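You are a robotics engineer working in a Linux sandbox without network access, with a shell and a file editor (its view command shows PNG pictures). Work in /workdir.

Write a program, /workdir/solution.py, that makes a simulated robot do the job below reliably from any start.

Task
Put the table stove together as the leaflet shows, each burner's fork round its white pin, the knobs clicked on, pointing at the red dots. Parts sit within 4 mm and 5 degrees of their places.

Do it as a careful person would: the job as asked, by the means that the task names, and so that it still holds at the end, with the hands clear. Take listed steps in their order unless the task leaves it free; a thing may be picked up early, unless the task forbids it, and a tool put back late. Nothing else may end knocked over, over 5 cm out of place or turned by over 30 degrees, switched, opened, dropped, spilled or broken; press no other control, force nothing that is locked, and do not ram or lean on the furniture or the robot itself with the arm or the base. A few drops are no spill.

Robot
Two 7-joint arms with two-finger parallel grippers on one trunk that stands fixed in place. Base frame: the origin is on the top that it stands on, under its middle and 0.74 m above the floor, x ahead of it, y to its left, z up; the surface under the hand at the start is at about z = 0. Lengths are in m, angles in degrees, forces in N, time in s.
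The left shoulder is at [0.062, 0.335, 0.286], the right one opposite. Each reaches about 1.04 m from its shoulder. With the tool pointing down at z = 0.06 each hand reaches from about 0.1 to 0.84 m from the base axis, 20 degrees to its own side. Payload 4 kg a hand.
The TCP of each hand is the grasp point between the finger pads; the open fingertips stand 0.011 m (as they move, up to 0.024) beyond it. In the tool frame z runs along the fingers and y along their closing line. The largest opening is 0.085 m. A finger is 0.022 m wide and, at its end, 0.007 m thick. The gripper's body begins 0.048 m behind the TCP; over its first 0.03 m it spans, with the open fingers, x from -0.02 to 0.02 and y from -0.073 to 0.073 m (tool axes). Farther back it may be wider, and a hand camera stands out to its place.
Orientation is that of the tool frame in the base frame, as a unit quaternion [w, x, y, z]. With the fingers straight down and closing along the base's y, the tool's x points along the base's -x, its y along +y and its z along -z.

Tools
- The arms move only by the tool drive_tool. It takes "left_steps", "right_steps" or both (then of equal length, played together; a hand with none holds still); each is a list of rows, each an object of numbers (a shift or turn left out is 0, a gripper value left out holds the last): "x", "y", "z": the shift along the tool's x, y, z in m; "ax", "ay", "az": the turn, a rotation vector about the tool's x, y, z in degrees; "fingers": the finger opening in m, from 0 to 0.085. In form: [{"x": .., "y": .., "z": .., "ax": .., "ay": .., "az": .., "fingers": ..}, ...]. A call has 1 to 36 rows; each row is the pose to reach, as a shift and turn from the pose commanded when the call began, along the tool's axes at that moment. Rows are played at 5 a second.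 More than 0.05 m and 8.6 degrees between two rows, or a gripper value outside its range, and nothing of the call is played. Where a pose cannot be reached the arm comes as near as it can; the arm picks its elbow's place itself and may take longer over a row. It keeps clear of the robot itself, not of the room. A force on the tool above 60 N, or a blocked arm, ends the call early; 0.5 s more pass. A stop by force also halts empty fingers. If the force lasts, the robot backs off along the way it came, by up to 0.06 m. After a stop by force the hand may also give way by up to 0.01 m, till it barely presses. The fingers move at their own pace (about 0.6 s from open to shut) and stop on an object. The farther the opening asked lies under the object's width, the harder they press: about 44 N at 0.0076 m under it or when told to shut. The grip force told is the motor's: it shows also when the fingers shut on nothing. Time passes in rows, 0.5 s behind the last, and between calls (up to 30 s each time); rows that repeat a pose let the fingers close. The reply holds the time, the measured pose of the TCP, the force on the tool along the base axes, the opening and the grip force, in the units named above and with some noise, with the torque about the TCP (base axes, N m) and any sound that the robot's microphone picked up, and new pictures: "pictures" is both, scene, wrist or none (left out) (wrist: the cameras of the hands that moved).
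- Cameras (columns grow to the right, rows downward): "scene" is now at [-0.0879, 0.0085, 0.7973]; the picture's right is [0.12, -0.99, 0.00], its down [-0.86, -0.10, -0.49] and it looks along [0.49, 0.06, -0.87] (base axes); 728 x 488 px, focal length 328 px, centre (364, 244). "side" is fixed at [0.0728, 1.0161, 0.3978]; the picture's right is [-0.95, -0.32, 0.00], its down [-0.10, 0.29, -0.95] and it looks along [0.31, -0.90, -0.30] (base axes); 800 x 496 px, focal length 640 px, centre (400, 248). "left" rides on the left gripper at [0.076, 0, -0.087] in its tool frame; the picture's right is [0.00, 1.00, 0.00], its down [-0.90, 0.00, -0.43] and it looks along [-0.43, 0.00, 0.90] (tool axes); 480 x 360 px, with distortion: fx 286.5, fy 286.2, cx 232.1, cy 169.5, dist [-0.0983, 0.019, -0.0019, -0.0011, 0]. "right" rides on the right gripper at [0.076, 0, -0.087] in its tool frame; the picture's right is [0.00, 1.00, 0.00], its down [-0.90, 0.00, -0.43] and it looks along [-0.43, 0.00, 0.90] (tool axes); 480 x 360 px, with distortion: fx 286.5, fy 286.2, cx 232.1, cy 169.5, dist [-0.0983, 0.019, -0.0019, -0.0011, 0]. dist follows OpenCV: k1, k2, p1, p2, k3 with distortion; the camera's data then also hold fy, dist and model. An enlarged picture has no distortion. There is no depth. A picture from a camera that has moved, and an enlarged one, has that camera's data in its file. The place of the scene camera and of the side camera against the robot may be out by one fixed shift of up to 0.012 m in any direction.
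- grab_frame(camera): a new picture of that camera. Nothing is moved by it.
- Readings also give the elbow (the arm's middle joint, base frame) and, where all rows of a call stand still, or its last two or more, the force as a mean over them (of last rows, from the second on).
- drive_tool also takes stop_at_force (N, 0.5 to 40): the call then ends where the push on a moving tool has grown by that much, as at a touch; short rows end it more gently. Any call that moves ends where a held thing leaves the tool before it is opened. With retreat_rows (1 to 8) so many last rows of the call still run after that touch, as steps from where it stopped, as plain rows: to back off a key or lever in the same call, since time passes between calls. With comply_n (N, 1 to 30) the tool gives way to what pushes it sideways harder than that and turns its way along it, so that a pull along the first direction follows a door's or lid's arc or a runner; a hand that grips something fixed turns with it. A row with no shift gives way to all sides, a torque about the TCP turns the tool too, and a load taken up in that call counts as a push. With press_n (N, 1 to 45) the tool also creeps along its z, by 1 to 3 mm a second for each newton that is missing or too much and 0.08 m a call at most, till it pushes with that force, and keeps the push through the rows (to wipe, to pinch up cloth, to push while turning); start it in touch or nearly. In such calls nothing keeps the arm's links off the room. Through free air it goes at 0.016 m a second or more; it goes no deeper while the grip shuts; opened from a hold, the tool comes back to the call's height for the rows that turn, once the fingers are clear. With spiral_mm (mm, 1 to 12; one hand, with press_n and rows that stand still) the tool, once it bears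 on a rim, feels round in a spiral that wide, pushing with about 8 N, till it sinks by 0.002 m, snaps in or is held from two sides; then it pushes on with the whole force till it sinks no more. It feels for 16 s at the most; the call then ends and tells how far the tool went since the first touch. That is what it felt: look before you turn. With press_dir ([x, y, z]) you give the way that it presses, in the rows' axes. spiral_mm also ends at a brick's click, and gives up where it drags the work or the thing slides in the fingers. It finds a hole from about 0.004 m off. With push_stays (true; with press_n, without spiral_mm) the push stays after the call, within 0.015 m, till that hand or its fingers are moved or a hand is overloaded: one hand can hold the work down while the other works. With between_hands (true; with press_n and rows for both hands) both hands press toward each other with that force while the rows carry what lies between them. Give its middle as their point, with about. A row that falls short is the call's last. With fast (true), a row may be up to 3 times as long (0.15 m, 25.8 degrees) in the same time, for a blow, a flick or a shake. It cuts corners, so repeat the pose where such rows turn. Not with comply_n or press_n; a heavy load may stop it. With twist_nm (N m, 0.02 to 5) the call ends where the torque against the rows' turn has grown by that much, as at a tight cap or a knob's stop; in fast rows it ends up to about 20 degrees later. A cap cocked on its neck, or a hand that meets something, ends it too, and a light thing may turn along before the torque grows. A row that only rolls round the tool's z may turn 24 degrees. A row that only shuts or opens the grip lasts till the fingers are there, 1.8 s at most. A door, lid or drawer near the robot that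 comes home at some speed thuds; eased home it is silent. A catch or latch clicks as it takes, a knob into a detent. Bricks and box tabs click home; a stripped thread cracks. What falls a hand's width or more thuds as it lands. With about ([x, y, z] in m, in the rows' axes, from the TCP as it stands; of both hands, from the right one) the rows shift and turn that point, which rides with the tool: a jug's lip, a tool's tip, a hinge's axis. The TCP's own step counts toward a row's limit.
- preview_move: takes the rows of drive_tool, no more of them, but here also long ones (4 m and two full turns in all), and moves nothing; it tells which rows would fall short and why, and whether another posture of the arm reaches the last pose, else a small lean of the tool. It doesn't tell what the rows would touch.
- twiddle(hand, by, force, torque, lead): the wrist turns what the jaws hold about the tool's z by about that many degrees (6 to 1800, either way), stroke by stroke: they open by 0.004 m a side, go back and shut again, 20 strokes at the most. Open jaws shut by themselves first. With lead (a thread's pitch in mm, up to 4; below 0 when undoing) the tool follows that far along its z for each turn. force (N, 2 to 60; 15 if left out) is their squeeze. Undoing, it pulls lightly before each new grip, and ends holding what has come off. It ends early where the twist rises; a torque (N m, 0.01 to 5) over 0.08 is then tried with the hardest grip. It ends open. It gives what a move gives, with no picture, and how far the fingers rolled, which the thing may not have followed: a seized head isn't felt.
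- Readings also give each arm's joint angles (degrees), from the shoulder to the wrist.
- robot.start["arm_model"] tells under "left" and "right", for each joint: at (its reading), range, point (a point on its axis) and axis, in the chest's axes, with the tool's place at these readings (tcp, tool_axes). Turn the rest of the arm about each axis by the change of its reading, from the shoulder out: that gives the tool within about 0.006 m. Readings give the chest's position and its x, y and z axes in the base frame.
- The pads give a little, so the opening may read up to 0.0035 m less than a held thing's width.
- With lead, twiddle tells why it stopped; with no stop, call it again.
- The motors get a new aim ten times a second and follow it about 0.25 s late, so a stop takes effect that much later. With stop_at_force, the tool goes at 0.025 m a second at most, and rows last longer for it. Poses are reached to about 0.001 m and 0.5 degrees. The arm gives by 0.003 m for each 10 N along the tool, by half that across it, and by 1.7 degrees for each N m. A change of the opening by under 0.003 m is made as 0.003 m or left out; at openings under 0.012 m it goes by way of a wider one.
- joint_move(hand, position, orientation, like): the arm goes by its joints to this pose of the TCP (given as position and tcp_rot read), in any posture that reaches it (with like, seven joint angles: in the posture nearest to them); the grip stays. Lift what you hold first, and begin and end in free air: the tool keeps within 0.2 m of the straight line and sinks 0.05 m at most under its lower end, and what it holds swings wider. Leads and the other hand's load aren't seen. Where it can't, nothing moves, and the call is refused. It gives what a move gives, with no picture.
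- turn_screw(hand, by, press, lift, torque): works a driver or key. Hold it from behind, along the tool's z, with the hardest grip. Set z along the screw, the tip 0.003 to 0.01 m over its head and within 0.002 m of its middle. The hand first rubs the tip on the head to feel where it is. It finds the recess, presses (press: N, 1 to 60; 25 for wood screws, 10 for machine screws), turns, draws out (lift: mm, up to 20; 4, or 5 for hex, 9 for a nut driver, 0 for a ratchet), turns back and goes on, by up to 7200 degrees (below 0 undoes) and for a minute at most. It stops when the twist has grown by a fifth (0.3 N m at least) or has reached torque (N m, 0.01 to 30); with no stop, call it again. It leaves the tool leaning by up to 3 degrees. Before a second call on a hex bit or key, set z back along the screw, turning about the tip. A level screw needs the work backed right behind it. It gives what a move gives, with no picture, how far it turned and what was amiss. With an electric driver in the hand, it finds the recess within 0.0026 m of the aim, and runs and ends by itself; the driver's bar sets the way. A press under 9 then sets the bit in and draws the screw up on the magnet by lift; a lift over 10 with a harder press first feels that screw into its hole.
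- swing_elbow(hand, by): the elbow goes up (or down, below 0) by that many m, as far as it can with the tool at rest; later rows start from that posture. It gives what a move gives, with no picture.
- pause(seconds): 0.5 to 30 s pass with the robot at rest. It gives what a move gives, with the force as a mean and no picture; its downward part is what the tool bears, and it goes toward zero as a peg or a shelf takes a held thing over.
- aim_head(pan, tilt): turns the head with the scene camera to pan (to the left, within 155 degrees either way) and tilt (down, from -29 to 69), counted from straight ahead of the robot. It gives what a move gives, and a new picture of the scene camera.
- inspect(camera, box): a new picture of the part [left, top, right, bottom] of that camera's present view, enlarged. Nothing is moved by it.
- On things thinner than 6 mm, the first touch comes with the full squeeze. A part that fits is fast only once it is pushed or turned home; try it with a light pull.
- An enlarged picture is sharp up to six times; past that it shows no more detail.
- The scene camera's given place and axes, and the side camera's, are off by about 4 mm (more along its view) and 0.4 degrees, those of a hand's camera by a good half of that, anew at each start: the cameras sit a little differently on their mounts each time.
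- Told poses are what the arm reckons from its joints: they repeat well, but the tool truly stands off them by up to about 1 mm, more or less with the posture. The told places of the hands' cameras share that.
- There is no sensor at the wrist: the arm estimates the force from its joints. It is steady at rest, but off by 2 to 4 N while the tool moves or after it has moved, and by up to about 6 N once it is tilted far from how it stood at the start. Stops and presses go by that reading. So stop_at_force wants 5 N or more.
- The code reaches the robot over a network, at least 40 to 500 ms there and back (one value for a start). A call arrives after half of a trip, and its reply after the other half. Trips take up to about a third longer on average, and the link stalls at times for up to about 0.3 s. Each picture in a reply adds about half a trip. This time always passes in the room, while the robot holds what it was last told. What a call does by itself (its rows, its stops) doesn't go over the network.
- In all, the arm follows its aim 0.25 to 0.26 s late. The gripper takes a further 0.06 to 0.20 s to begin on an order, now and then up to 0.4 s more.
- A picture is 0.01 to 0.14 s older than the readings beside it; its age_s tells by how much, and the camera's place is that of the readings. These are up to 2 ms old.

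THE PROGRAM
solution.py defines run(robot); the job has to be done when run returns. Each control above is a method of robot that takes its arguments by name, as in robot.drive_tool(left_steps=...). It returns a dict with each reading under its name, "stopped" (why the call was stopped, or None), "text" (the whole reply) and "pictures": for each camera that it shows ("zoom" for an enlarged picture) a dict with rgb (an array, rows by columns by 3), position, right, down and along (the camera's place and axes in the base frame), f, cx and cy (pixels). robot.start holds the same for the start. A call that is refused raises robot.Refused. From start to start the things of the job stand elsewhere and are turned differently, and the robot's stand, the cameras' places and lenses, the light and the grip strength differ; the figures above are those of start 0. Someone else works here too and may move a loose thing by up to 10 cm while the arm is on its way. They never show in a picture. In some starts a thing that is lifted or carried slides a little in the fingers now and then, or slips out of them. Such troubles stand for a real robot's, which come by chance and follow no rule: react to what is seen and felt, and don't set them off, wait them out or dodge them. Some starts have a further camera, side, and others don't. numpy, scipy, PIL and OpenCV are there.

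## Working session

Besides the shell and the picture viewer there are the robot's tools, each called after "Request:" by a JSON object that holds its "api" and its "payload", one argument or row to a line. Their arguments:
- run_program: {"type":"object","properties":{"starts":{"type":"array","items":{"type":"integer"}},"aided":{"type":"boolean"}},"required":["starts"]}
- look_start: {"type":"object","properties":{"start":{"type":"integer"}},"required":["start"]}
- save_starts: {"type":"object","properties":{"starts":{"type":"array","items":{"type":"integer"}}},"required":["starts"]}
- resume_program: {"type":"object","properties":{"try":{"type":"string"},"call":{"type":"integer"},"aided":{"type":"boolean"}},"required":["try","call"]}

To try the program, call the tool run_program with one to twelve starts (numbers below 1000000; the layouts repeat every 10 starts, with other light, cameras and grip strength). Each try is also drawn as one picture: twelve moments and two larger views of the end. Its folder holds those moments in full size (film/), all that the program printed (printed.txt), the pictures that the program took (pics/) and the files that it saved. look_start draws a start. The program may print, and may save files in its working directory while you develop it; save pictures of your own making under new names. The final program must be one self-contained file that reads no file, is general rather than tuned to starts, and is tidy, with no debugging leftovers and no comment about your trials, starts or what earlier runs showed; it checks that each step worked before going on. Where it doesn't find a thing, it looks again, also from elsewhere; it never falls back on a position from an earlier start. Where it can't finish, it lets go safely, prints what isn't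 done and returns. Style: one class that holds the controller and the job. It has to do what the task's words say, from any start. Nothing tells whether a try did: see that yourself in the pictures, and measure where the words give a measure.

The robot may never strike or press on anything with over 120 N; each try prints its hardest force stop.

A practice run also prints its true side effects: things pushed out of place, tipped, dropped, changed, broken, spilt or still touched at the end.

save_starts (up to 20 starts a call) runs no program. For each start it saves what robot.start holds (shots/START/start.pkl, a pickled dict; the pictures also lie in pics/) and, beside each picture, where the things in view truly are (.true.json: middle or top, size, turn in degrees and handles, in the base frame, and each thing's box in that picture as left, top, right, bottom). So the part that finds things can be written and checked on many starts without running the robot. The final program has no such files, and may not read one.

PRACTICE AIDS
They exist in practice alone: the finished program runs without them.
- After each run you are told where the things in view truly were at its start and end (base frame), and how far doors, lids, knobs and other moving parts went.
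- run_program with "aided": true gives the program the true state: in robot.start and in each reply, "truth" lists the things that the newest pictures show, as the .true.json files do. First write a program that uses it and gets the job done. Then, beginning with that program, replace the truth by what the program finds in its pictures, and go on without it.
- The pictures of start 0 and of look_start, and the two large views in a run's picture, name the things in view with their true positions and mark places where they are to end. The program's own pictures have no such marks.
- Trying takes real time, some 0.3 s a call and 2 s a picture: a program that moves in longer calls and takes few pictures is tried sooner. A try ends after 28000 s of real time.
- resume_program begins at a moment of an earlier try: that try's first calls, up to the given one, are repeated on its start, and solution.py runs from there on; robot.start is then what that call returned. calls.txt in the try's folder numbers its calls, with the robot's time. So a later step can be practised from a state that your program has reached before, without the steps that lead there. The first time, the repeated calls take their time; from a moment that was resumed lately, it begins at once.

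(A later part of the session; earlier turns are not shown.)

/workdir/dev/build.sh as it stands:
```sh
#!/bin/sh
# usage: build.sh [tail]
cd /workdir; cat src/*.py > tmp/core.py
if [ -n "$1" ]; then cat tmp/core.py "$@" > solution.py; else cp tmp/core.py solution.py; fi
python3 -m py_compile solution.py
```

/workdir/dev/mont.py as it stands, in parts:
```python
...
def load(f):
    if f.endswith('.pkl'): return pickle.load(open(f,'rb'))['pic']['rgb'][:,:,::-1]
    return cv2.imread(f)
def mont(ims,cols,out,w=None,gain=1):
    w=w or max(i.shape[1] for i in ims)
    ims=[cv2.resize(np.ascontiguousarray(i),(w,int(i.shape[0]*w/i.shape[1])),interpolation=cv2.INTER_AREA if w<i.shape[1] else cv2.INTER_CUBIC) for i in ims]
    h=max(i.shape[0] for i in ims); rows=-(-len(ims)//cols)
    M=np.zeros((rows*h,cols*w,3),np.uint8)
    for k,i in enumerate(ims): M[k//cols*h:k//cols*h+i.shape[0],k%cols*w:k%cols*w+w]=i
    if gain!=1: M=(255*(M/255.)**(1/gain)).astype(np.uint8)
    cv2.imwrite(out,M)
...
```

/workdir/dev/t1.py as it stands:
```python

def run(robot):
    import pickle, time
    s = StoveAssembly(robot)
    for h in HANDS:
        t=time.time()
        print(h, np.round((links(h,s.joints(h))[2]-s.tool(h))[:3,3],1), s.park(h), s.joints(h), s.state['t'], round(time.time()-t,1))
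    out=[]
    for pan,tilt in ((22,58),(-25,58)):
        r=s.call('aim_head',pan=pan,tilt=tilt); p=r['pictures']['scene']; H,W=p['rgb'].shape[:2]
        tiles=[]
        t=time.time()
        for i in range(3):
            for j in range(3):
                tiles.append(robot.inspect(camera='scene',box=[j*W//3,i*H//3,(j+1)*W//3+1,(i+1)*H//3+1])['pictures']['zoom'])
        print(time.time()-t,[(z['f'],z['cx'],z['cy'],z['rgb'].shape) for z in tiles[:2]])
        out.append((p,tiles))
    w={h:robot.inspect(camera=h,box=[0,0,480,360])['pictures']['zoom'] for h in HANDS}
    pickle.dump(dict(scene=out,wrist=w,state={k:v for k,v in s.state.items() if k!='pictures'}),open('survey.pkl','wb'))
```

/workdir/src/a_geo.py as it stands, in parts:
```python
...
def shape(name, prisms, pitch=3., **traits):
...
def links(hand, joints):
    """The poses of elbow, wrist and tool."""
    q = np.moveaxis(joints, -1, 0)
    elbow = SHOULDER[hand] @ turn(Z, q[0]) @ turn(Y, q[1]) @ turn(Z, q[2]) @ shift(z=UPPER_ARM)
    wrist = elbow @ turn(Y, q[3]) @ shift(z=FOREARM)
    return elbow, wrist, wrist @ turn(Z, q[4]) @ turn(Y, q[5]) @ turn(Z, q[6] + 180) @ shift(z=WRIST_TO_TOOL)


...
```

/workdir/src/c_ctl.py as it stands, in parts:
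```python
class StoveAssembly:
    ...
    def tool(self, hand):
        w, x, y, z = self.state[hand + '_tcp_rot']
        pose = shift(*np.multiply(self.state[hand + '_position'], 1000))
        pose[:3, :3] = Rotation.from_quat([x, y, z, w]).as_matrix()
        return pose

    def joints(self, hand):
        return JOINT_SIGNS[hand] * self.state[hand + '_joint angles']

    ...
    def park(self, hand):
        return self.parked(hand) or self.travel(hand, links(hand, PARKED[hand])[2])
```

Request:
{"api": "run_program", "payload": {
  "starts": [0,1,2,3,4,5,6,7,8,9],
  "aided": true
}}

```text
start 0: the program crashed; ended at 23 s after 9 calls; force stops 0; side effects: none; picture: runs/008_start0/film.png
truly, at the start (base frame, m): table stove middle [0.329, -0.001, 0.057], turned 6.0 degrees; drip pan middle [0.231, 0.308, 0.008], turned -85.0 degrees; large burner middle [0.277, 0.467, 0.016], turned 70.0 degrees; large flame ring middle [0.225, 0.195, 0.01], turned 0.0 degrees; large burner cap middle [0.654, 0.468, 0.008], turned 35.0 degrees; pan support middle [0.458, 0.378, 0.037], turned -94.0 degrees; knob ring middle [0.406, 0.2, 0.005], turned -119.0 degrees; drip pan middle [0.281, -0.242, 0.008], turned -83.0 degrees; small burner middle [0.316, -0.397, 0.016], turned 77.0 degrees; small flame ring middle [0.164, -0.405, 0.01], turned -90.0 degrees; small burner cap middle [0.574, -0.46, 0.008], turned -75.0 degrees; pan support middle [0.582, -0.305, 0.037], turned 3.0 degrees; knob ring middle [0.402, -0.315, 0.005], turned -83.0 degrees; gas knob middle [0.195, 0.47, 0.014], turned -130.0 degrees; gas knob middle [0.39, -0.452, 0.014], turned 48.0 degrees; leaflet middle [0.685, 0.049, 0.133], turned -92.0 degrees
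truly, at the end (base frame, m): table stove middle [0.329, -0.001, 0.057], turned 6.0 degrees; drip pan middle [0.231, 0.308, 0.008], turned -85.0 degrees; large burner middle [0.277, 0.467, 0.016], turned 70.0 degrees; large flame ring middle [0.225, 0.195, 0.01], turned 0.0 degrees; large burner cap middle [0.654, 0.468, 0.008], turned 35.0 degrees; pan support middle [0.458, 0.378, 0.037], turned -94.0 degrees; knob ring middle [0.406, 0.2, 0.005], turned -119.0 degrees; drip pan middle [0.281, -0.242, 0.008], turned -83.0 degrees; small burner middle [0.316, -0.397, 0.016], turned 77.0 degrees; small flame ring middle [0.164, -0.405, 0.01], turned -90.0 degrees; small burner cap middle [0.574, -0.46, 0.008], turned -75.0 degrees; pan support middle [0.582, -0.305, 0.037], turned 3.0 degrees; knob ring middle [0.402, -0.315, 0.005], turned -83.0 degrees; gas knob middle [0.195, 0.47, 0.014], turned -130.0 degrees; gas knob middle [0.39, -0.452, 0.014], turned 48.0 degrees
left [ 4.1 -0.8 -0.5] True [ 5.900e+01 -5.300e+00  3.200e+00  1.003e+02  1.000e-01  8.480e+01
  1.000e-01] 9.0 3.5
right [ -1.6 -12.9  -6. ] True [-57.5  -5.2  -4.1 100.2  -0.5  84.9   0.4] 20.1 3.7
Traceback (most recent call last):
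  File "solution.py", line 429, in run
    tiles.append(robot.inspect(camera='scene',box=[j*W//3,i*H//3,(j+1)*W//3+1,(i+1)*H//3+1])['pictures']['zoom'])
                 ~~~~~~~~~~~~~^^^^^^^^^^^^^^^^^^^^^^^^^^^^^^^^^^^^^^^^^^^^^^^^^^^^^^^^^^^^^^
Refused: 729 is not a number from 0 to 728

start 1: the program crashed; ended at 17 s after 7 calls; force stops 0; side effects: none; picture: runs/008_start1/film.png
truly, at the start (base frame, m): table stove middle [0.347, -0.265, 0.057], turned -87.0 degrees; drip pan middle [0.286, 0.056, 0.008], turned -81.0 degrees; large burner middle [0.187, 0.191, 0.016], turned 63.0 degrees; large flame ring middle [0.382, 0.254, 0.01], turned 45.0 degrees; large burner cap middle [0.278, 0.335, 0.008], turned -89.0 degrees; pan support middle [0.478, 0.077, 0.037], turned 26.0 degrees; knob ring middle [0.39, 0.345, 0.005], turned 83.0 degrees; drip pan middle [0.167, -0.585, 0.008], turned -12.0 degrees; small burner middle [0.3, -0.595, 0.016], turned -174.0 degrees; small flame ring middle [0.217, -0.72, 0.01], turned -168.0 degrees; small burner cap middle [0.465, -0.793, 0.008], turned -72.0 degrees; pan support middle [0.502, -0.597, 0.037], turned -26.0 degrees; knob ring middle [0.646, -0.699, 0.005], turned 90.0 degrees; gas knob middle [0.292, 0.222, 0.014], turned -59.0 degrees; gas knob middle [0.314, -0.74, 0.014], turned 25.0 degrees; leaflet middle [0.704, -0.205, 0.133], turned -88.0 degrees
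truly, at the end (base frame, m): table stove middle [0.347, -0.265, 0.057], turned -87.0 degrees; drip pan middle [0.286, 0.056, 0.008], turned -81.0 degrees; large burner middle [0.187, 0.191, 0.016], turned 63.0 degrees; large flame ring middle [0.382, 0.254, 0.01], turned 45.0 degrees; large burner cap middle [0.278, 0.335, 0.008], turned -89.0 degrees; pan support middle [0.478, 0.077, 0.037], turned 26.0 degrees; knob ring middle [0.39, 0.345, 0.005], turned 83.0 degrees; drip pan middle [0.167, -0.585, 0.008], turned -12.0 degrees; small burner middle [0.3, -0.595, 0.016], turned -174.0 degrees; small flame ring middle [0.217, -0.72, 0.01], turned -168.0 degrees; small burner cap middle [0.465, -0.793, 0.008], turned -72.0 degrees; pan support middle [0.502, -0.597, 0.037], turned -26.0 degrees; knob ring middle [0.646, -0.699, 0.005], turned 90.0 degrees; gas knob middle [0.292, 0.222, 0.014], turned -59.0 degrees; gas knob middle [0.314, -0.74, 0.014], turned 25.0 degrees
left [ 2.6 -0.3 -3.3] True [ 6.040e+01 -5.200e+00  2.000e+00  1.002e+02 -1.000e-01  8.480e+01
  5.000e-01] 8.5 2.9
right [-2.5  3.4 -0. ] True [-56.9  -5.2  -4.9 100.3  -0.3  84.9   0.4] 14.6 2.5
Traceback (most recent call last):
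  File "solution.py", line 429, in run
    tiles.append(robot.inspect(camera='scene',box=[j*W//3,i*H//3,(j+1)*W//3+1,(i+1)*H//3+1])['pictures']['zoom'])
                 ~~~~~~~~~~~~~^^^^^^^^^^^^^^^^^^^^^^^^^^^^^^^^^^^^^^^^^^^^^^^^^^^^^^^^^^^^^^
Refused: 729 is not a number from 0 to 728

start 2: the program crashed; ended at 20 s after 7 calls; force stops 0; side effects: none; picture: runs/008_start2/film.png
truly, at the start (base frame, m): table stove middle [0.318, -0.049, 0.057], turned -180.0 degrees; drip pan middle [0.223, 0.314, 0.008], turned -25.0 degrees; large burner middle [0.206, 0.486, 0.016], turned -155.0 degrees; large flame ring middle [0.459, 0.39, 0.01], turned 69.0 degrees; large burner cap middle [0.635, 0.355, 0.008], turned 147.0 degrees; pan support middle [0.484, 0.194, 0.037], turned 103.0 degrees; knob ring middle [0.65, 0.537, 0.005], turned 147.0 degrees; drip pan middle [0.197, -0.288, 0.008], turned 86.0 degrees; small burner middle [0.126, -0.439, 0.016], turned 160.0 degrees; small flame ring middle [0.424, -0.498, 0.01], turned 118.0 degrees; small burner cap middle [0.405, -0.427, 0.008], turned 90.0 degrees; pan support middle [0.494, -0.301, 0.037], turned -93.0 degrees; knob ring middle [0.646, -0.475, 0.005], turned -76.0 degrees; gas knob middle [0.436, 0.545, 0.014], turned 32.0 degrees; gas knob middle [0.322, -0.412, 0.014], turned -111.0 degrees; leaflet middle [0.705, -0.027, 0.133], turned -89.0 degrees
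truly, at the end (base frame, m): table stove middle [0.318, -0.049, 0.057], turned -180.0 degrees; drip pan middle [0.223, 0.314, 0.008], turned -25.0 degrees; large burner middle [0.206, 0.486, 0.016], turned -155.0 degrees; large flame ring middle [0.459, 0.39, 0.01], turned 69.0 degrees; large burner cap middle [0.635, 0.355, 0.008], turned 147.0 degrees; pan support middle [0.484, 0.194, 0.037], turned 103.0 degrees; knob ring middle [0.65, 0.537, 0.005], turned 147.0 degrees; drip pan middle [0.197, -0.288, 0.008], turned 86.0 degrees; small burner middle [0.126, -0.439, 0.016], turned 160.0 degrees; small flame ring middle [0.424, -0.498, 0.01], turned 118.0 degrees; small burner cap middle [0.405, -0.427, 0.008], turned 90.0 degrees; pan support middle [0.494, -0.301, 0.037], turned -93.0 degrees; knob ring middle [0.646, -0.475, 0.005], turned -76.0 degrees; gas knob middle [0.436, 0.545, 0.014], turned 32.0 degrees; gas knob middle [0.322, -0.412, 0.014], turned -111.0 degrees
left [ 4.2 -0.9 -0.7] True [ 6.030e+01 -5.000e+00  1.900e+00  1.001e+02  1.000e-01  8.500e+01
  1.000e-01] 8.8 2.8
right [ 9.2  0.7 -2.4] True [-61.   -4.9  -1.  100.   -0.2  85.1  -0.1] 17.0 2.6
Traceback (most recent call last):
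  File "solution.py", line 429, in run
    tiles.append(robot.inspect(camera='scene',box=[j*W//3,i*H//3,(j+1)*W//3+1,(i+1)*H//3+1])['pictures']['zoom'])
                 ~~~~~~~~~~~~~^^^^^^^^^^^^^^^^^^^^^^^^^^^^^^^^^^^^^^^^^^^^^^^^^^^^^^^^^^^^^^
Refused: 729 is not a number from 0 to 728

start 3: the program crashed; ended at 18 s after 7 calls; force stops 0; side effects: none; picture: runs/008_start3/film.png
truly, at the start (base frame, m): table stove middle [0.356, -0.26, 0.057], turned -90.0 degrees; drip pan middle [0.198, 0.03, 0.008], turned -97.0 degrees; large burner middle [0.218, 0.158, 0.016], turned -158.0 degrees; large flame ring middle [0.415, 0.345, 0.01], turned 133.0 degrees; large burner cap middle [0.17, 0.302, 0.008], turned 100.0 degrees; pan support middle [0.501, 0.041, 0.037], turned -10.0 degrees; knob ring middle [0.35, 0.053, 0.005], turned -147.0 degrees; drip pan middle [0.29, -0.55, 0.008], turned -90.0 degrees; small burner middle [0.102, -0.595, 0.016], turned 159.0 degrees; small flame ring middle [0.16, -0.391, 0.01], turned 150.0 degrees; small burner cap middle [0.358, -0.777, 0.008], turned 149.0 degrees; pan support middle [0.452, -0.555, 0.037], turned -92.0 degrees; knob ring middle [0.509, -0.716, 0.005], turned 92.0 degrees; gas knob middle [0.305, 0.334, 0.014], turned -93.0 degrees; gas knob middle [0.226, -0.72, 0.014], turned -6.0 degrees; leaflet middle [0.706, -0.351, 0.133], turned -90.0 degrees
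truly, at the end (base frame, m): table stove middle [0.356, -0.26, 0.057], turned -90.0 degrees; drip pan middle [0.198, 0.03, 0.008], turned -97.0 degrees; large burner middle [0.218, 0.158, 0.016], turned -158.0 degrees; large flame ring middle [0.415, 0.345, 0.01], turned 133.0 degrees; large burner cap middle [0.17, 0.302, 0.008], turned 100.0 degrees; pan support middle [0.501, 0.041, 0.037], turned -10.0 degrees; knob ring middle [0.35, 0.053, 0.005], turned -147.0 degrees; drip pan middle [0.29, -0.55, 0.008], turned -90.0 degrees; small burner middle [0.102, -0.595, 0.016], turned 159.0 degrees; small flame ring middle [0.16, -0.391, 0.01], turned 150.0 degrees; small burner cap middle [0.358, -0.777, 0.008], turned 149.0 degrees; pan support middle [0.452, -0.555, 0.037], turned -92.0 degrees; knob ring middle [0.509, -0.716, 0.005], turned 92.0 degrees; gas knob middle [0.305, 0.334, 0.014], turned -93.0 degrees; gas knob middle [0.226, -0.72, 0.014], turned -6.0 degrees
left [0.5 1.1 0.1] True [ 6.010e+01 -5.100e+00  2.000e+00  1.002e+02  1.000e-01  8.490e+01
  2.000e-01] 8.6 3.2
right [-4.9  1.4  2.1] True [-57.3  -5.1  -4.6 100.1  -0.3  85.    0.2] 16.1 2.5
Traceback (most recent call last):
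  File "solution.py", line 429, in run
    tiles.append(robot.inspect(camera='scene',box=[j*W//3,i*H//3,(j+1)*W//3+1,(i+1)*H//3+1])['pictures']['zoom'])
                 ~~~~~~~~~~~~~^^^^^^^^^^^^^^^^^^^^^^^^^^^^^^^^^^^^^^^^^^^^^^^^^^^^^^^^^^^^^^
Refused: 729 is not a number from 0 to 728

start 4: the program crashed; ended at 19 s after 7 calls; force stops 0; side effects: none; picture: runs/008_start4/film.png
truly, at the start (base frame, m): table stove middle [0.334, 0.036, 0.057], turned -25.0 degrees; drip pan middle [0.262, 0.338, 0.008], turned -100.0 degrees; large burner middle [0.146, 0.478, 0.016], turned 36.0 degrees; large flame ring middle [0.57, 0.563, 0.01], turned 7.0 degrees; large burner cap middle [0.292, 0.479, 0.008], turned 160.0 degrees; pan support middle [0.475, 0.363, 0.037], turned -76.0 degrees; knob ring middle [0.441, 0.638, 0.005], turned 5.0 degrees; drip pan middle [0.216, -0.259, 0.008], turned -88.0 degrees; small burner middle [0.25, -0.398, 0.016], turned -56.0 degrees; small flame ring middle [0.552, -0.502, 0.01], turned -7.0 degrees; small burner cap middle [0.623, -0.319, 0.008], turned 44.0 degrees; pan support middle [0.466, -0.31, 0.037], turned 0.0 degrees; knob ring middle [0.614, -0.419, 0.005], turned 31.0 degrees; gas knob middle [0.206, 0.565, 0.014], turned 77.0 degrees; gas knob middle [0.182, -0.499, 0.014], turned 135.0 degrees; leaflet middle [0.683, -0.008, 0.133], turned -89.0 degrees
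truly, at the end (base frame, m): table stove middle [0.334, 0.036, 0.057], turned -25.0 degrees; drip pan middle [0.262, 0.338, 0.008], turned -100.0 degrees; large burner middle [0.146, 0.478, 0.016], turned 36.0 degrees; large flame ring middle [0.57, 0.563, 0.01], turned 7.0 degrees; large burner cap middle [0.292, 0.479, 0.008], turned 160.0 degrees; pan support middle [0.475, 0.363, 0.037], turned -76.0 degrees; knob ring middle [0.441, 0.638, 0.005], turned 5.0 degrees; drip pan middle [0.216, -0.259, 0.008], turned -88.0 degrees; small burner middle [0.25, -0.398, 0.016], turned -56.0 degrees; small flame ring middle [0.552, -0.502, 0.01], turned -7.0 degrees; small burner cap middle [0.623, -0.319, 0.008], turned 44.0 degrees; pan support middle [0.466, -0.31, 0.037], turned 0.0 degrees; knob ring middle [0.614, -0.419, 0.005], turned 31.0 degrees; gas knob middle [0.206, 0.565, 0.014], turned 77.0 degrees; gas knob middle [0.182, -0.499, 0.014], turned 135.0 degrees
left [ 6.3  0.3 -0.7] True [ 58.2  -5.    3.5 100.    0.4  85.1  -0.1] 8.8 2.5
right [ 4.1  0.8 -1.3] True [-58.3  -5.1  -3.6 100.1  -0.3  85.    0.3] 17.4 3.2
Traceback (most recent call last):
  File "solution.py", line 429, in run
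    tiles.append(robot.inspect(camera='scene',box=[j*W//3,i*H//3,(j+1)*W//3+1,(i+1)*H//3+1])['pictures']['zoom'])
                 ~~~~~~~~~~~~~^^^^^^^^^^^^^^^^^^^^^^^^^^^^^^^^^^^^^^^^^^^^^^^^^^^^^^^^^^^^^^
Refused: 729 is not a number from 0 to 728

start 5: the program crashed; ended at 25 s after 9 calls; force stops 0; side effects: none; picture: runs/008_start5/film.png
truly, at the start (base frame, m): table stove middle [0.302, 0.043, 0.057], turned 175.0 degrees; drip pan middle [0.211, 0.324, 0.008], turned 6.0 degrees; large burner middle [0.114, 0.523, 0.016], turned -135.0 degrees; large flame ring middle [0.366, 0.504, 0.01], turned -104.0 degrees; large burner cap middle [0.645, 0.424, 0.008], turned 118.0 degrees; pan support middle [0.465, 0.337, 0.037], turned -102.0 degrees; knob ring middle [0.587, 0.605, 0.005], turned -151.0 degrees; drip pan middle [0.291, -0.232, 0.008], turned -149.0 degrees; small burner middle [0.202, -0.371, 0.016], turned -56.0 degrees; small flame ring middle [0.376, -0.385, 0.01], turned 135.0 degrees; small burner cap middle [0.481, -0.461, 0.008], turned 150.0 degrees; pan support middle [0.527, -0.287, 0.037], turned -68.0 degrees; knob ring middle [0.204, -0.462, 0.005], turned 15.0 degrees; gas knob middle [0.248, 0.527, 0.014], turned -101.0 degrees; gas knob middle [0.33, -0.477, 0.014], turned 33.0 degrees; leaflet middle [0.677, 0.083, 0.133], turned -93.0 degrees
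truly, at the end (base frame, m): table stove middle [0.302, 0.043, 0.057], turned 175.0 degrees; drip pan middle [0.211, 0.324, 0.008], turned 6.0 degrees; large burner middle [0.114, 0.523, 0.016], turned -135.0 degrees; large flame ring middle [0.366, 0.504, 0.01], turned -104.0 degrees; large burner cap middle [0.645, 0.424, 0.008], turned 118.0 degrees; pan support middle [0.465, 0.337, 0.037], turned -102.0 degrees; knob ring middle [0.587, 0.605, 0.005], turned -151.0 degrees; drip pan middle [0.291, -0.232, 0.008], turned -149.0 degrees; small burner middle [0.202, -0.371, 0.016], turned -56.0 degrees; small flame ring middle [0.376, -0.385, 0.01], turned 135.0 degrees; small burner cap middle [0.481, -0.461, 0.008], turned 150.0 degrees; pan support middle [0.527, -0.287, 0.037], turned -68.0 degrees; knob ring middle [0.204, -0.462, 0.005], turned 15.0 degrees; gas knob middle [0.248, 0.527, 0.014], turned -101.0 degrees; gas knob middle [0.33, -0.477, 0.014], turned 33.0 degrees
left [-0.8 13.5 -6.8] True [ 57.   -5.3   4.7 100.2   0.5  85.   -0.4] 11.5 4.6
right [ 5.3  0.6 -0.9] True [-60.5  -4.9  -1.8  99.9  -0.   85.2  -0.3] 20.8 3.3
Traceback (most recent call last):
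  File "solution.py", line 429, in run
    tiles.append(robot.inspect(camera='scene',box=[j*W//3,i*H//3,(j+1)*W//3+1,(i+1)*H//3+1])['pictures']['zoom'])
                 ~~~~~~~~~~~~~^^^^^^^^^^^^^^^^^^^^^^^^^^^^^^^^^^^^^^^^^^^^^^^^^^^^^^^^^^^^^^
Refused: 729 is not a number from 0 to 728

start 6: the program crashed; ended at 21 s after 9 calls; force stops 0; side effects: none; picture: runs/008_start6/film.png
truly, at the start (base frame, m): table stove middle [0.316, -0.276, 0.057], turned -93.0 degrees; drip pan middle [0.2, 0.034, 0.008], turned 62.0 degrees; large burner middle [0.039, 0.126, 0.016], turned 150.0 degrees; large flame ring middle [0.057, -0.115, 0.01], turned 131.0 degrees; large burner cap middle [0.286, 0.276, 0.008], turned 107.0 degrees; pan support middle [0.592, 0.15, 0.037], turned -122.0 degrees; knob ring middle [0.339, 0.178, 0.005], turned -54.0 degrees; drip pan middle [0.249, -0.572, 0.008], turned -84.0 degrees; small burner middle [0.13, -0.701, 0.016], turned 174.0 degrees; small flame ring middle [0.366, -0.836, 0.01], turned 153.0 degrees; small burner cap middle [0.229, -0.826, 0.008], turned -75.0 degrees; pan support middle [0.533, -0.645, 0.037], turned -170.0 degrees; knob ring middle [0.564, -0.793, 0.005], turned -116.0 degrees; gas knob middle [0.155, 0.204, 0.014], turned -14.0 degrees; gas knob middle [0.246, -0.72, 0.014], turned 95.0 degrees; leaflet middle [0.606, -0.272, 0.133], turned -91.0 degrees
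truly, at the end (base frame, m): table stove middle [0.316, -0.276, 0.057], turned -93.0 degrees; drip pan middle [0.2, 0.034, 0.008], turned 62.0 degrees; large burner middle [0.039, 0.126, 0.016], turned 150.0 degrees; large flame ring middle [0.057, -0.115, 0.01], turned 131.0 degrees; large burner cap middle [0.286, 0.276, 0.008], turned 107.0 degrees; pan support middle [0.592, 0.15, 0.037], turned -122.0 degrees; knob ring middle [0.339, 0.178, 0.005], turned -54.0 degrees; drip pan middle [0.249, -0.572, 0.008], turned -84.0 degrees; small burner middle [0.13, -0.701, 0.016], turned 174.0 degrees; small flame ring middle [0.366, -0.836, 0.01], turned 153.0 degrees; small burner cap middle [0.229, -0.826, 0.008], turned -75.0 degrees; pan support middle [0.533, -0.645, 0.037], turned -170.0 degrees; knob ring middle [0.564, -0.793, 0.005], turned -116.0 degrees; gas knob middle [0.155, 0.204, 0.014], turned -14.0 degrees; gas knob middle [0.246, -0.72, 0.014], turned 95.0 degrees
left [ 2.1 -0.  -0.9] True [ 5.730e+01 -5.300e+00  4.600e+00  1.003e+02  3.000e-01  8.490e+01
  1.000e-01] 8.5 2.6
right [-12.   -0.2   3.1] True [-57.8  -5.2  -4.2 100.2  -0.3  84.9   0.2] 18.4 3.6
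Traceback (most recent call last):
  File "solution.py", line 429, in run
    tiles.append(robot.inspect(camera='scene',box=[j*W//3,i*H//3,(j+1)*W//3+1,(i+1)*H//3+1])['pictures']['zoom'])
                 ~~~~~~~~~~~~~^^^^^^^^^^^^^^^^^^^^^^^^^^^^^^^^^^^^^^^^^^^^^^^^^^^^^^^^^^^^^^
Refused: 729 is not a number from 0 to 728

start 7: the program crashed; ended at 19 s after 7 calls; force stops 0; side effects: none; picture: runs/008_start7/film.png
truly, at the start (base frame, m): table stove middle [0.254, -0.296, 0.057], turned 93.0 degrees; drip pan middle [0.188, 0.041, 0.008], turned 40.0 degrees; large burner middle [0.095, 0.185, 0.016], turned -67.0 degrees; large flame ring middle [0.606, 0.115, 0.01], turned -8.0 degrees; large burner cap middle [0.371, 0.261, 0.008], turned 150.0 degrees; pan support middle [0.387, 0.021, 0.037], turned -100.0 degrees; knob ring middle [0.439, 0.18, 0.005], turned 170.0 degrees; drip pan middle [0.062, -0.603, 0.008], turned 160.0 degrees; small burner middle [0.261, -0.739, 0.016], turned 18.0 degrees; small flame ring middle [0.257, -0.593, 0.01], turned -34.0 degrees; small burner cap middle [0.476, -0.789, 0.008], turned 114.0 degrees; pan support middle [0.416, -0.618, 0.037], turned 173.0 degrees; knob ring middle [0.454, -0.879, 0.005], turned -129.0 degrees; gas knob middle [0.175, 0.189, 0.014], turned 111.0 degrees; gas knob middle [0.269, -0.844, 0.014], turned 165.0 degrees; leaflet middle [0.634, -0.305, 0.133], turned -88.0 degrees
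truly, at the end (base frame, m): table stove middle [0.254, -0.296, 0.057], turned 93.0 degrees; drip pan middle [0.188, 0.041, 0.008], turned 40.0 degrees; large burner middle [0.095, 0.185, 0.016], turned -67.0 degrees; large flame ring middle [0.606, 0.115, 0.01], turned -8.0 degrees; large burner cap middle [0.371, 0.261, 0.008], turned 150.0 degrees; pan support middle [0.387, 0.021, 0.037], turned -100.0 degrees; knob ring middle [0.439, 0.18, 0.005], turned 170.0 degrees; drip pan middle [0.062, -0.603, 0.008], turned 160.0 degrees; small burner middle [0.261, -0.739, 0.016], turned 18.0 degrees; small flame ring middle [0.257, -0.593, 0.01], turned -34.0 degrees; pan support middle [0.416, -0.618, 0.037], turned 173.0 degrees; knob ring middle [0.454, -0.879, 0.005], turned -129.0 degrees; gas knob middle [0.175, 0.189, 0.014], turned 111.0 degrees; gas knob middle [0.269, -0.844, 0.014], turned 165.0 degrees
left [ 2.7 -0.1 -1.6] True [ 5.810e+01 -5.200e+00  3.900e+00  1.002e+02  1.000e-01  8.480e+01
 -1.000e-01] 8.8 2.8
right [-4.4  4.6  0.7] True [-54.7  -5.3  -6.7 100.3  -0.6  84.9   0.9] 15.1 2.2
Traceback (most recent call last):
  File "solution.py", line 429, in run
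    tiles.append(robot.inspect(camera='scene',box=[j*W//3,i*H//3,(j+1)*W//3+1,(i+1)*H//3+1])['pictures']['zoom'])
                 ~~~~~~~~~~~~~^^^^^^^^^^^^^^^^^^^^^^^^^^^^^^^^^^^^^^^^^^^^^^^^^^^^^^^^^^^^^^
Refused: 729 is not a number from 0 to 728

start 8: the program crashed; ended at 19 s after 7 calls; force stops 0; side effects: none; picture: runs/008_start8/film.png
truly, at the start (base frame, m): table stove middle [0.353, -0.069, 0.057], turned -89.0 degrees; drip pan middle [0.096, 0.172, 0.008], turned -169.0 degrees; large burner middle [0.174, 0.441, 0.016], turned 64.0 degrees; large flame ring middle [0.383, 0.536, 0.01], turned -87.0 degrees; large burner cap middle [0.468, 0.421, 0.008], turned -88.0 degrees; pan support middle [0.486, 0.277, 0.037], turned 84.0 degrees; knob ring middle [0.283, 0.349, 0.005], turned -26.0 degrees; drip pan middle [0.383, -0.368, 0.008], turned -78.0 degrees; small burner middle [0.135, -0.516, 0.016], turned 83.0 degrees; small flame ring middle [0.181, -0.379, 0.01], turned 9.0 degrees; small burner cap middle [0.392, -0.571, 0.008], turned -180.0 degrees; pan support middle [0.608, -0.381, 0.037], turned 145.0 degrees; knob ring middle [0.525, -0.604, 0.005], turned 173.0 degrees; gas knob middle [0.258, 0.427, 0.014], turned -10.0 degrees; gas knob middle [0.24, -0.549, 0.014], turned -137.0 degrees; leaflet middle [0.71, -0.005, 0.133], turned -89.0 degrees
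truly, at the end (base frame, m): table stove middle [0.353, -0.069, 0.057], turned -89.0 degrees; drip pan middle [0.096, 0.172, 0.008], turned -169.0 degrees; large burner middle [0.174, 0.441, 0.016], turned 64.0 degrees; large flame ring middle [0.383, 0.536, 0.01], turned -87.0 degrees; large burner cap middle [0.468, 0.421, 0.008], turned -88.0 degrees; pan support middle [0.486, 0.277, 0.037], turned 84.0 degrees; knob ring middle [0.283, 0.349, 0.005], turned -26.0 degrees; drip pan middle [0.383, -0.368, 0.008], turned -78.0 degrees; small burner middle [0.135, -0.516, 0.016], turned 83.0 degrees; small flame ring middle [0.181, -0.379, 0.01], turned 9.0 degrees; small burner cap middle [0.392, -0.571, 0.008], turned -180.0 degrees; pan support middle [0.608, -0.381, 0.037], turned 145.0 degrees; knob ring middle [0.525, -0.604, 0.005], turned 173.0 degrees; gas knob middle [0.258, 0.427, 0.014], turned -10.0 degrees; gas knob middle [0.24, -0.549, 0.014], turned -137.0 degrees
left [ 7.3 -0.7 -2.2] True [ 60.2  -5.    1.6 100.    0.4  85.1  -0.1] 9.1 3.0
right [15.1 -0.5 -4.1] True [-62.5  -5.   -0.   99.9   0.2  85.   -0.7] 17.1 2.3
Traceback (most recent call last):
  File "solution.py", line 429, in run
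    tiles.append(robot.inspect(camera='scene',box=[j*W//3,i*H//3,(j+1)*W//3+1,(i+1)*H//3+1])['pictures']['zoom'])
                 ~~~~~~~~~~~~~^^^^^^^^^^^^^^^^^^^^^^^^^^^^^^^^^^^^^^^^^^^^^^^^^^^^^^^^^^^^^^
Refused: 729 is not a number from 0 to 728

start 9: the program crashed; ended at 19 s after 7 calls; force stops 0; side effects: none; picture: runs/008_start9/film.png
truly, at the start (base frame, m): table stove middle [0.295, -0.242, 0.057], turned -90.0 degrees; drip pan middle [0.193, 0.072, 0.008], turned -55.0 degrees; large burner middle [0.027, 0.202, 0.016], turned 157.0 degrees; large flame ring middle [0.25, 0.226, 0.01], turned 165.0 degrees; large burner cap middle [0.529, 0.095, 0.008], turned 76.0 degrees; pan support middle [0.379, 0.09, 0.037], turned 2.0 degrees; knob ring middle [0.389, 0.282, 0.005], turned 149.0 degrees; drip pan middle [0.044, -0.504, 0.008], turned 85.0 degrees; small burner middle [0.02, -0.727, 0.016], turned 14.0 degrees; small flame ring middle [0.446, -0.673, 0.01], turned 9.0 degrees; small burner cap middle [0.262, -0.697, 0.008], turned 146.0 degrees; pan support middle [0.351, -0.536, 0.037], turned -90.0 degrees; knob ring middle [0.497, -0.516, 0.005], turned 13.0 degrees; gas knob middle [0.22, 0.374, 0.014], turned 162.0 degrees; gas knob middle [0.116, -0.826, 0.014], turned 148.0 degrees; leaflet middle [0.583, -0.232, 0.133], turned -91.0 degrees
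truly, at the end (base frame, m): table stove middle [0.295, -0.242, 0.057], turned -90.0 degrees; drip pan middle [0.193, 0.072, 0.008], turned -55.0 degrees; large burner middle [0.027, 0.202, 0.016], turned 157.0 degrees; large flame ring middle [0.25, 0.226, 0.01], turned 165.0 degrees; large burner cap middle [0.529, 0.095, 0.008], turned 76.0 degrees; pan support middle [0.379, 0.09, 0.037], turned 2.0 degrees; knob ring middle [0.389, 0.282, 0.005], turned 149.0 degrees; drip pan middle [0.044, -0.504, 0.008], turned 85.0 degrees; small burner middle [0.02, -0.727, 0.016], turned 14.0 degrees; small flame ring middle [0.446, -0.673, 0.01], turned 9.0 degrees; small burner cap middle [0.262, -0.697, 0.008], turned 146.0 degrees; pan support middle [0.351, -0.536, 0.037], turned -90.0 degrees; knob ring middle [0.497, -0.516, 0.005], turned 13.0 degrees; gas knob middle [0.22, 0.374, 0.014], turned 162.0 degrees; gas knob middle [0.116, -0.826, 0.014], turned 148.0 degrees
left [0.5 1.  0.1] True [ 5.800e+01 -5.100e+00  4.000e+00  1.001e+02  2.000e-01  8.500e+01
  1.000e-01] 8.7 3.2
right [-8.   1.6  2.5] True [-54.7  -5.3  -6.8 100.3  -0.5  84.9   0.7] 16.5 3.0
Traceback (most recent call last):
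  File "solution.py", line 429, in run
    tiles.append(robot.inspect(camera='scene',box=[j*W//3,i*H//3,(j+1)*W//3+1,(i+1)*H//3+1])['pictures']['zoom'])
                 ~~~~~~~~~~~~~^^^^^^^^^^^^^^^^^^^^^^^^^^^^^^^^^^^^^^^^^^^^^^^^^^^^^^^^^^^^^^
Refused: 729 is not a number from 0 to 728
```

```bash
cd /workdir; python3 - <<'EOF'
s=open('dev/t1.py').read()
s=s.replace("box=[j*W//3,i*H//3,(j+1)*W//3+1,(i+1)*H//3+1]","box=[j*W//3,i*H//3,(j+1)*W//3,(i+1)*H//3]")
s=s.replace("print(h, np.round((links(h,s.joints(h))[2]-s.tool(h))[:3,3],1), s.park(h), s.joints(h), s.state['t'], round(time.time()-t,1))","s.park(h)")
s=s.replace("print(time.time()-t,[(z['f'],z['cx'],z['cy'],z['rgb'].shape) for z in tiles[:2]])","print(round(time.time()-t,1))")
open('dev/t1.py','w').write(s)
EOF
dev/build.sh dev/t1.py; rm -rf runs/008_*
```

```text
(no output)
```

Request:
{"api": "run_program", "payload": {
  "starts": [4,16,27],
  "aided": true
}}

```text
start 4: the program ran to its end; ended at 23 s after 25 calls; force stops 0; side effects: none; picture: runs/009_start4/film.png
truly, at the start (base frame, m): table stove middle [0.334, 0.036, 0.057], turned -25.0 degrees; drip pan middle [0.262, 0.338, 0.008], turned -100.0 degrees; large burner middle [0.146, 0.478, 0.016], turned 36.0 degrees; large flame ring middle [0.57, 0.563, 0.01], turned 7.0 degrees; large burner cap middle [0.292, 0.479, 0.008], turned 160.0 degrees; pan support middle [0.475, 0.363, 0.037], turned -76.0 degrees; knob ring middle [0.441, 0.638, 0.005], turned 5.0 degrees; drip pan middle [0.216, -0.259, 0.008], turned -88.0 degrees; small burner middle [0.25, -0.398, 0.016], turned -56.0 degrees; small flame ring middle [0.552, -0.502, 0.01], turned -7.0 degrees; small burner cap middle [0.623, -0.319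, 0.008], turned 44.0 degrees; pan support middle [0.466, -0.31, 0.037], turned 0.0 degrees; knob ring middle [0.614, -0.419, 0.005], turned 31.0 degrees; gas knob middle [0.206, 0.565, 0.014], turned 77.0 degrees; gas knob middle [0.182, -0.499, 0.014], turned 135.0 degrees; leaflet middle [0.683, -0.008, 0.133], turned -89.0 degrees
truly, at the end (base frame, m): table stove middle [0.334, 0.036, 0.057], turned -25.0 degrees; drip pan middle [0.262, 0.338, 0.008], turned -100.0 degrees; large burner middle [0.146, 0.478, 0.016], turned 36.0 degrees; large flame ring middle [0.57, 0.563, 0.01], turned 7.0 degrees; large burner cap middle [0.292, 0.479, 0.008], turned 160.0 degrees; pan support middle [0.475, 0.363, 0.037], turned -76.0 degrees; knob ring middle [0.441, 0.638, 0.005], turned 5.0 degrees; drip pan middle [0.216, -0.259, 0.008], turned -88.0 degrees; small burner middle [0.25, -0.398, 0.016], turned -56.0 degrees; small flame ring middle [0.552, -0.502, 0.01], turned -7.0 degrees; small burner cap middle [0.623, -0.319, 0.008], turned 44.0 degrees; pan support middle [0.466, -0.31, 0.037], turned 0.0 degrees; knob ring middle [0.614, -0.419, 0.005], turned 31.0 degrees; gas knob middle [0.206, 0.565, 0.014], turned 77.0 degrees; gas knob middle [0.182, -0.499, 0.014], turned 135.0 degrees
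7.9
6.5

start 16: the program ran to its end; ended at 32 s after 25 calls; force stops 0; side effects: none; picture: runs/009_start16/film.png
truly, at the start (base frame, m): table stove middle [0.316, -0.276, 0.057], turned -93.0 degrees; drip pan middle [0.2, 0.034, 0.008], turned 62.0 degrees; large burner middle [0.039, 0.126, 0.016], turned 150.0 degrees; large flame ring middle [0.057, -0.115, 0.01], turned 131.0 degrees; large burner cap middle [0.286, 0.276, 0.008], turned 107.0 degrees; pan support middle [0.592, 0.15, 0.037], turned -122.0 degrees; knob ring middle [0.339, 0.178, 0.005], turned -54.0 degrees; drip pan middle [0.249, -0.572, 0.008], turned -84.0 degrees; small burner middle [0.13, -0.701, 0.016], turned 174.0 degrees; small flame ring middle [0.366, -0.836, 0.01], turned 153.0 degrees; small burner cap middle [0.229, -0.826, 0.008], turned -75.0 degrees; pan support middle [0.533, -0.645, 0.037], turned -170.0 degrees; knob ring middle [0.564, -0.793, 0.005], turned -116.0 degrees; gas knob middle [0.155, 0.204, 0.014], turned -14.0 degrees; gas knob middle [0.246, -0.72, 0.014], turned 95.0 degrees; leaflet middle [0.606, -0.272, 0.133], turned -91.0 degrees
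truly, at the end (base frame, m): table stove middle [0.316, -0.276, 0.057], turned -93.0 degrees; drip pan middle [0.2, 0.034, 0.008], turned 62.0 degrees; large burner middle [0.039, 0.126, 0.016], turned 150.0 degrees; large flame ring middle [0.057, -0.115, 0.01], turned 131.0 degrees; large burner cap middle [0.286, 0.276, 0.008], turned 107.0 degrees; pan support middle [0.592, 0.15, 0.037], turned -122.0 degrees; knob ring middle [0.339, 0.178, 0.005], turned -54.0 degrees; drip pan middle [0.249, -0.572, 0.008], turned -84.0 degrees; small burner middle [0.13, -0.701, 0.016], turned 174.0 degrees; small flame ring middle [0.366, -0.836, 0.01], turned 153.0 degrees; small burner cap middle [0.229, -0.826, 0.008], turned -75.0 degrees; pan support middle [0.533, -0.645, 0.037], turned -170.0 degrees; knob ring middle [0.564, -0.793, 0.005], turned -116.0 degrees; gas knob middle [0.155, 0.204, 0.014], turned -14.0 degrees; gas knob middle [0.246, -0.72, 0.014], turned 95.0 degrees
9.9
7.2

start 27: the program ran to its end; ended at 22 s after 25 calls; force stops 0; side effects: none; picture: runs/009_start27/film.png
truly, at the start (base frame, m): table stove middle [0.254, -0.296, 0.057], turned 93.0 degrees; drip pan middle [0.188, 0.041, 0.008], turned 40.0 degrees; large burner middle [0.095, 0.186, 0.016], turned -67.0 degrees; large flame ring middle [0.606, 0.115, 0.01], turned -8.0 degrees; large burner cap middle [0.371, 0.261, 0.008], turned 150.0 degrees; pan support middle [0.387, 0.021, 0.037], turned -100.0 degrees; knob ring middle [0.439, 0.18, 0.005], turned 170.0 degrees; drip pan middle [0.063, -0.603, 0.008], turned 160.0 degrees; small burner middle [0.261, -0.739, 0.016], turned 18.0 degrees; small flame ring middle [0.257, -0.593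, 0.01], turned -34.0 degrees; small burner cap middle [0.476, -0.789, 0.008], turned 114.0 degrees; pan support middle [0.416, -0.618, 0.037], turned 173.0 degrees; knob ring middle [0.454, -0.879, 0.005], turned -129.0 degrees; gas knob middle [0.175, 0.189, 0.014], turned 111.0 degrees; gas knob middle [0.27, -0.844, 0.014], turned 165.0 degrees
truly, at the end (base frame, m): table stove middle [0.254, -0.296, 0.057], turned 93.0 degrees; drip pan middle [0.188, 0.041, 0.008], turned 40.0 degrees; large burner middle [0.095, 0.186, 0.016], turned -67.0 degrees; large flame ring middle [0.606, 0.115, 0.01], turned -8.0 degrees; large burner cap middle [0.371, 0.261, 0.008], turned 150.0 degrees; pan support middle [0.387, 0.021, 0.037], turned -100.0 degrees; knob ring middle [0.439, 0.18, 0.005], turned 170.0 degrees; drip pan middle [0.063, -0.603, 0.008], turned 160.0 degrees; small burner middle [0.261, -0.739, 0.016], turned 18.0 degrees; small flame ring middle [0.257, -0.593, 0.01], turned -34.0 degrees; small burner cap middle [0.476, -0.789, 0.008], turned 114.0 degrees; pan support middle [0.416, -0.618, 0.037], turned 173.0 degrees; knob ring middle [0.454, -0.879, 0.005], turned -129.0 degrees; gas knob middle [0.175, 0.189, 0.014], turned 111.0 degrees; gas knob middle [0.27, -0.844, 0.014], turned 165.0 degrees
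8.6
6.3
```

```bash
cd /workdir; cat > tmp/m.py <<'EOF'
import pickle,cv2,numpy as np,sys
sys.path.insert(0,'dev'); import mont
ims=[]
for s in (4,16,27):
    d=pickle.load(open(f'runs/009_start{s}/survey.pkl','rb'))
    for p,tiles in d['scene']:
        print(p['f'],p['rgb'].shape,p['position'],[(round(z['f'],1),round(z['cx'],1),round(z['cy'],1),z['rgb'].shape[:2]) for z in tiles[:5]], abs(tiles[0]['along']-p['along']).max())
        h,w=min(z['rgb'].shape[0] for z in tiles),min(z['rgb'].shape[1] for z in tiles)
        ims.append(np.vstack([np.hstack([tiles[3*i+j]['rgb'][:h,:w,::-1] for j in range(3)]) for i in range(3)]))
mont.mont(ims,2,'tmp/a.png',950,1.2)
EOF
python3 tmp/m.py
```

```text
271.7 (488, 728, 3) [-0.0897  0.0285  0.8004] [(817.2, 1095.0, 734.0, (488, 728)), (813.9, 365.5, 731.0, (488, 728)), (813.9, -362.5, 731.0, (488, 728)), (813.3, 1089.8, 245.5, (488, 728)), (813.3, 365.5, 245.5, (488, 728))] 0.00010000000000001674
271.7 (488, 728, 3) [-0.0912 -0.0319  0.8004] [(817.2, 1095.0, 734.0, (488, 728)), (813.9, 365.5, 731.0, (488, 728)), (813.9, -362.5, 731.0, (488, 728)), (813.3, 1089.8, 245.5, (488, 728)), (813.3, 365.5, 245.5, (488, 728))] 9.999999999998899e-05
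280.8 (488, 728, 3) [-0.0897  0.0284  0.8005] [(844.7, 1095.0, 734.0, (488, 728)), (841.2, 365.5, 731.0, (488, 728)), (841.2, -362.5, 731.0, (488, 728)), (840.6, 1089.8, 245.5, (488, 728)), (840.6, 365.5, 245.5, (488, 728))] 9.999999999998899e-05
280.8 (488, 728, 3) [-0.0912 -0.032   0.8005] [(844.7, 1095.0, 734.0, (488, 728)), (841.2, 365.5, 731.0, (488, 728)), (841.2, -362.5, 731.0, (488, 728)), (840.6, 1089.8, 245.5, (488, 728)), (840.6, 365.5, 245.5, (488, 728))] 9.999999999998899e-05
300.4 (488, 728, 3) [-0.0896  0.0285  0.8005] [(903.6, 1095.0, 734.0, (488, 728)), (899.9, 365.5, 731.0, (488, 728)), (899.9, -362.5, 731.0, (488, 728)), (899.3, 1089.8, 245.5, (488, 728)), (899.3, 365.5, 245.5, (488, 728))] 9.999999999998899e-05
300.4 (488, 728, 3) [-0.0912 -0.0321  0.8005] [(903.6, 1095.0, 734.0, (488, 728)), (899.9, 365.5, 731.0, (488, 728)), (899.9, -362.5, 731.0, (488, 728)), (899.3, 1089.8, 245.5, (488, 728)), (899.3, 365.5, 245.5, (488, 728))] 0.0
```

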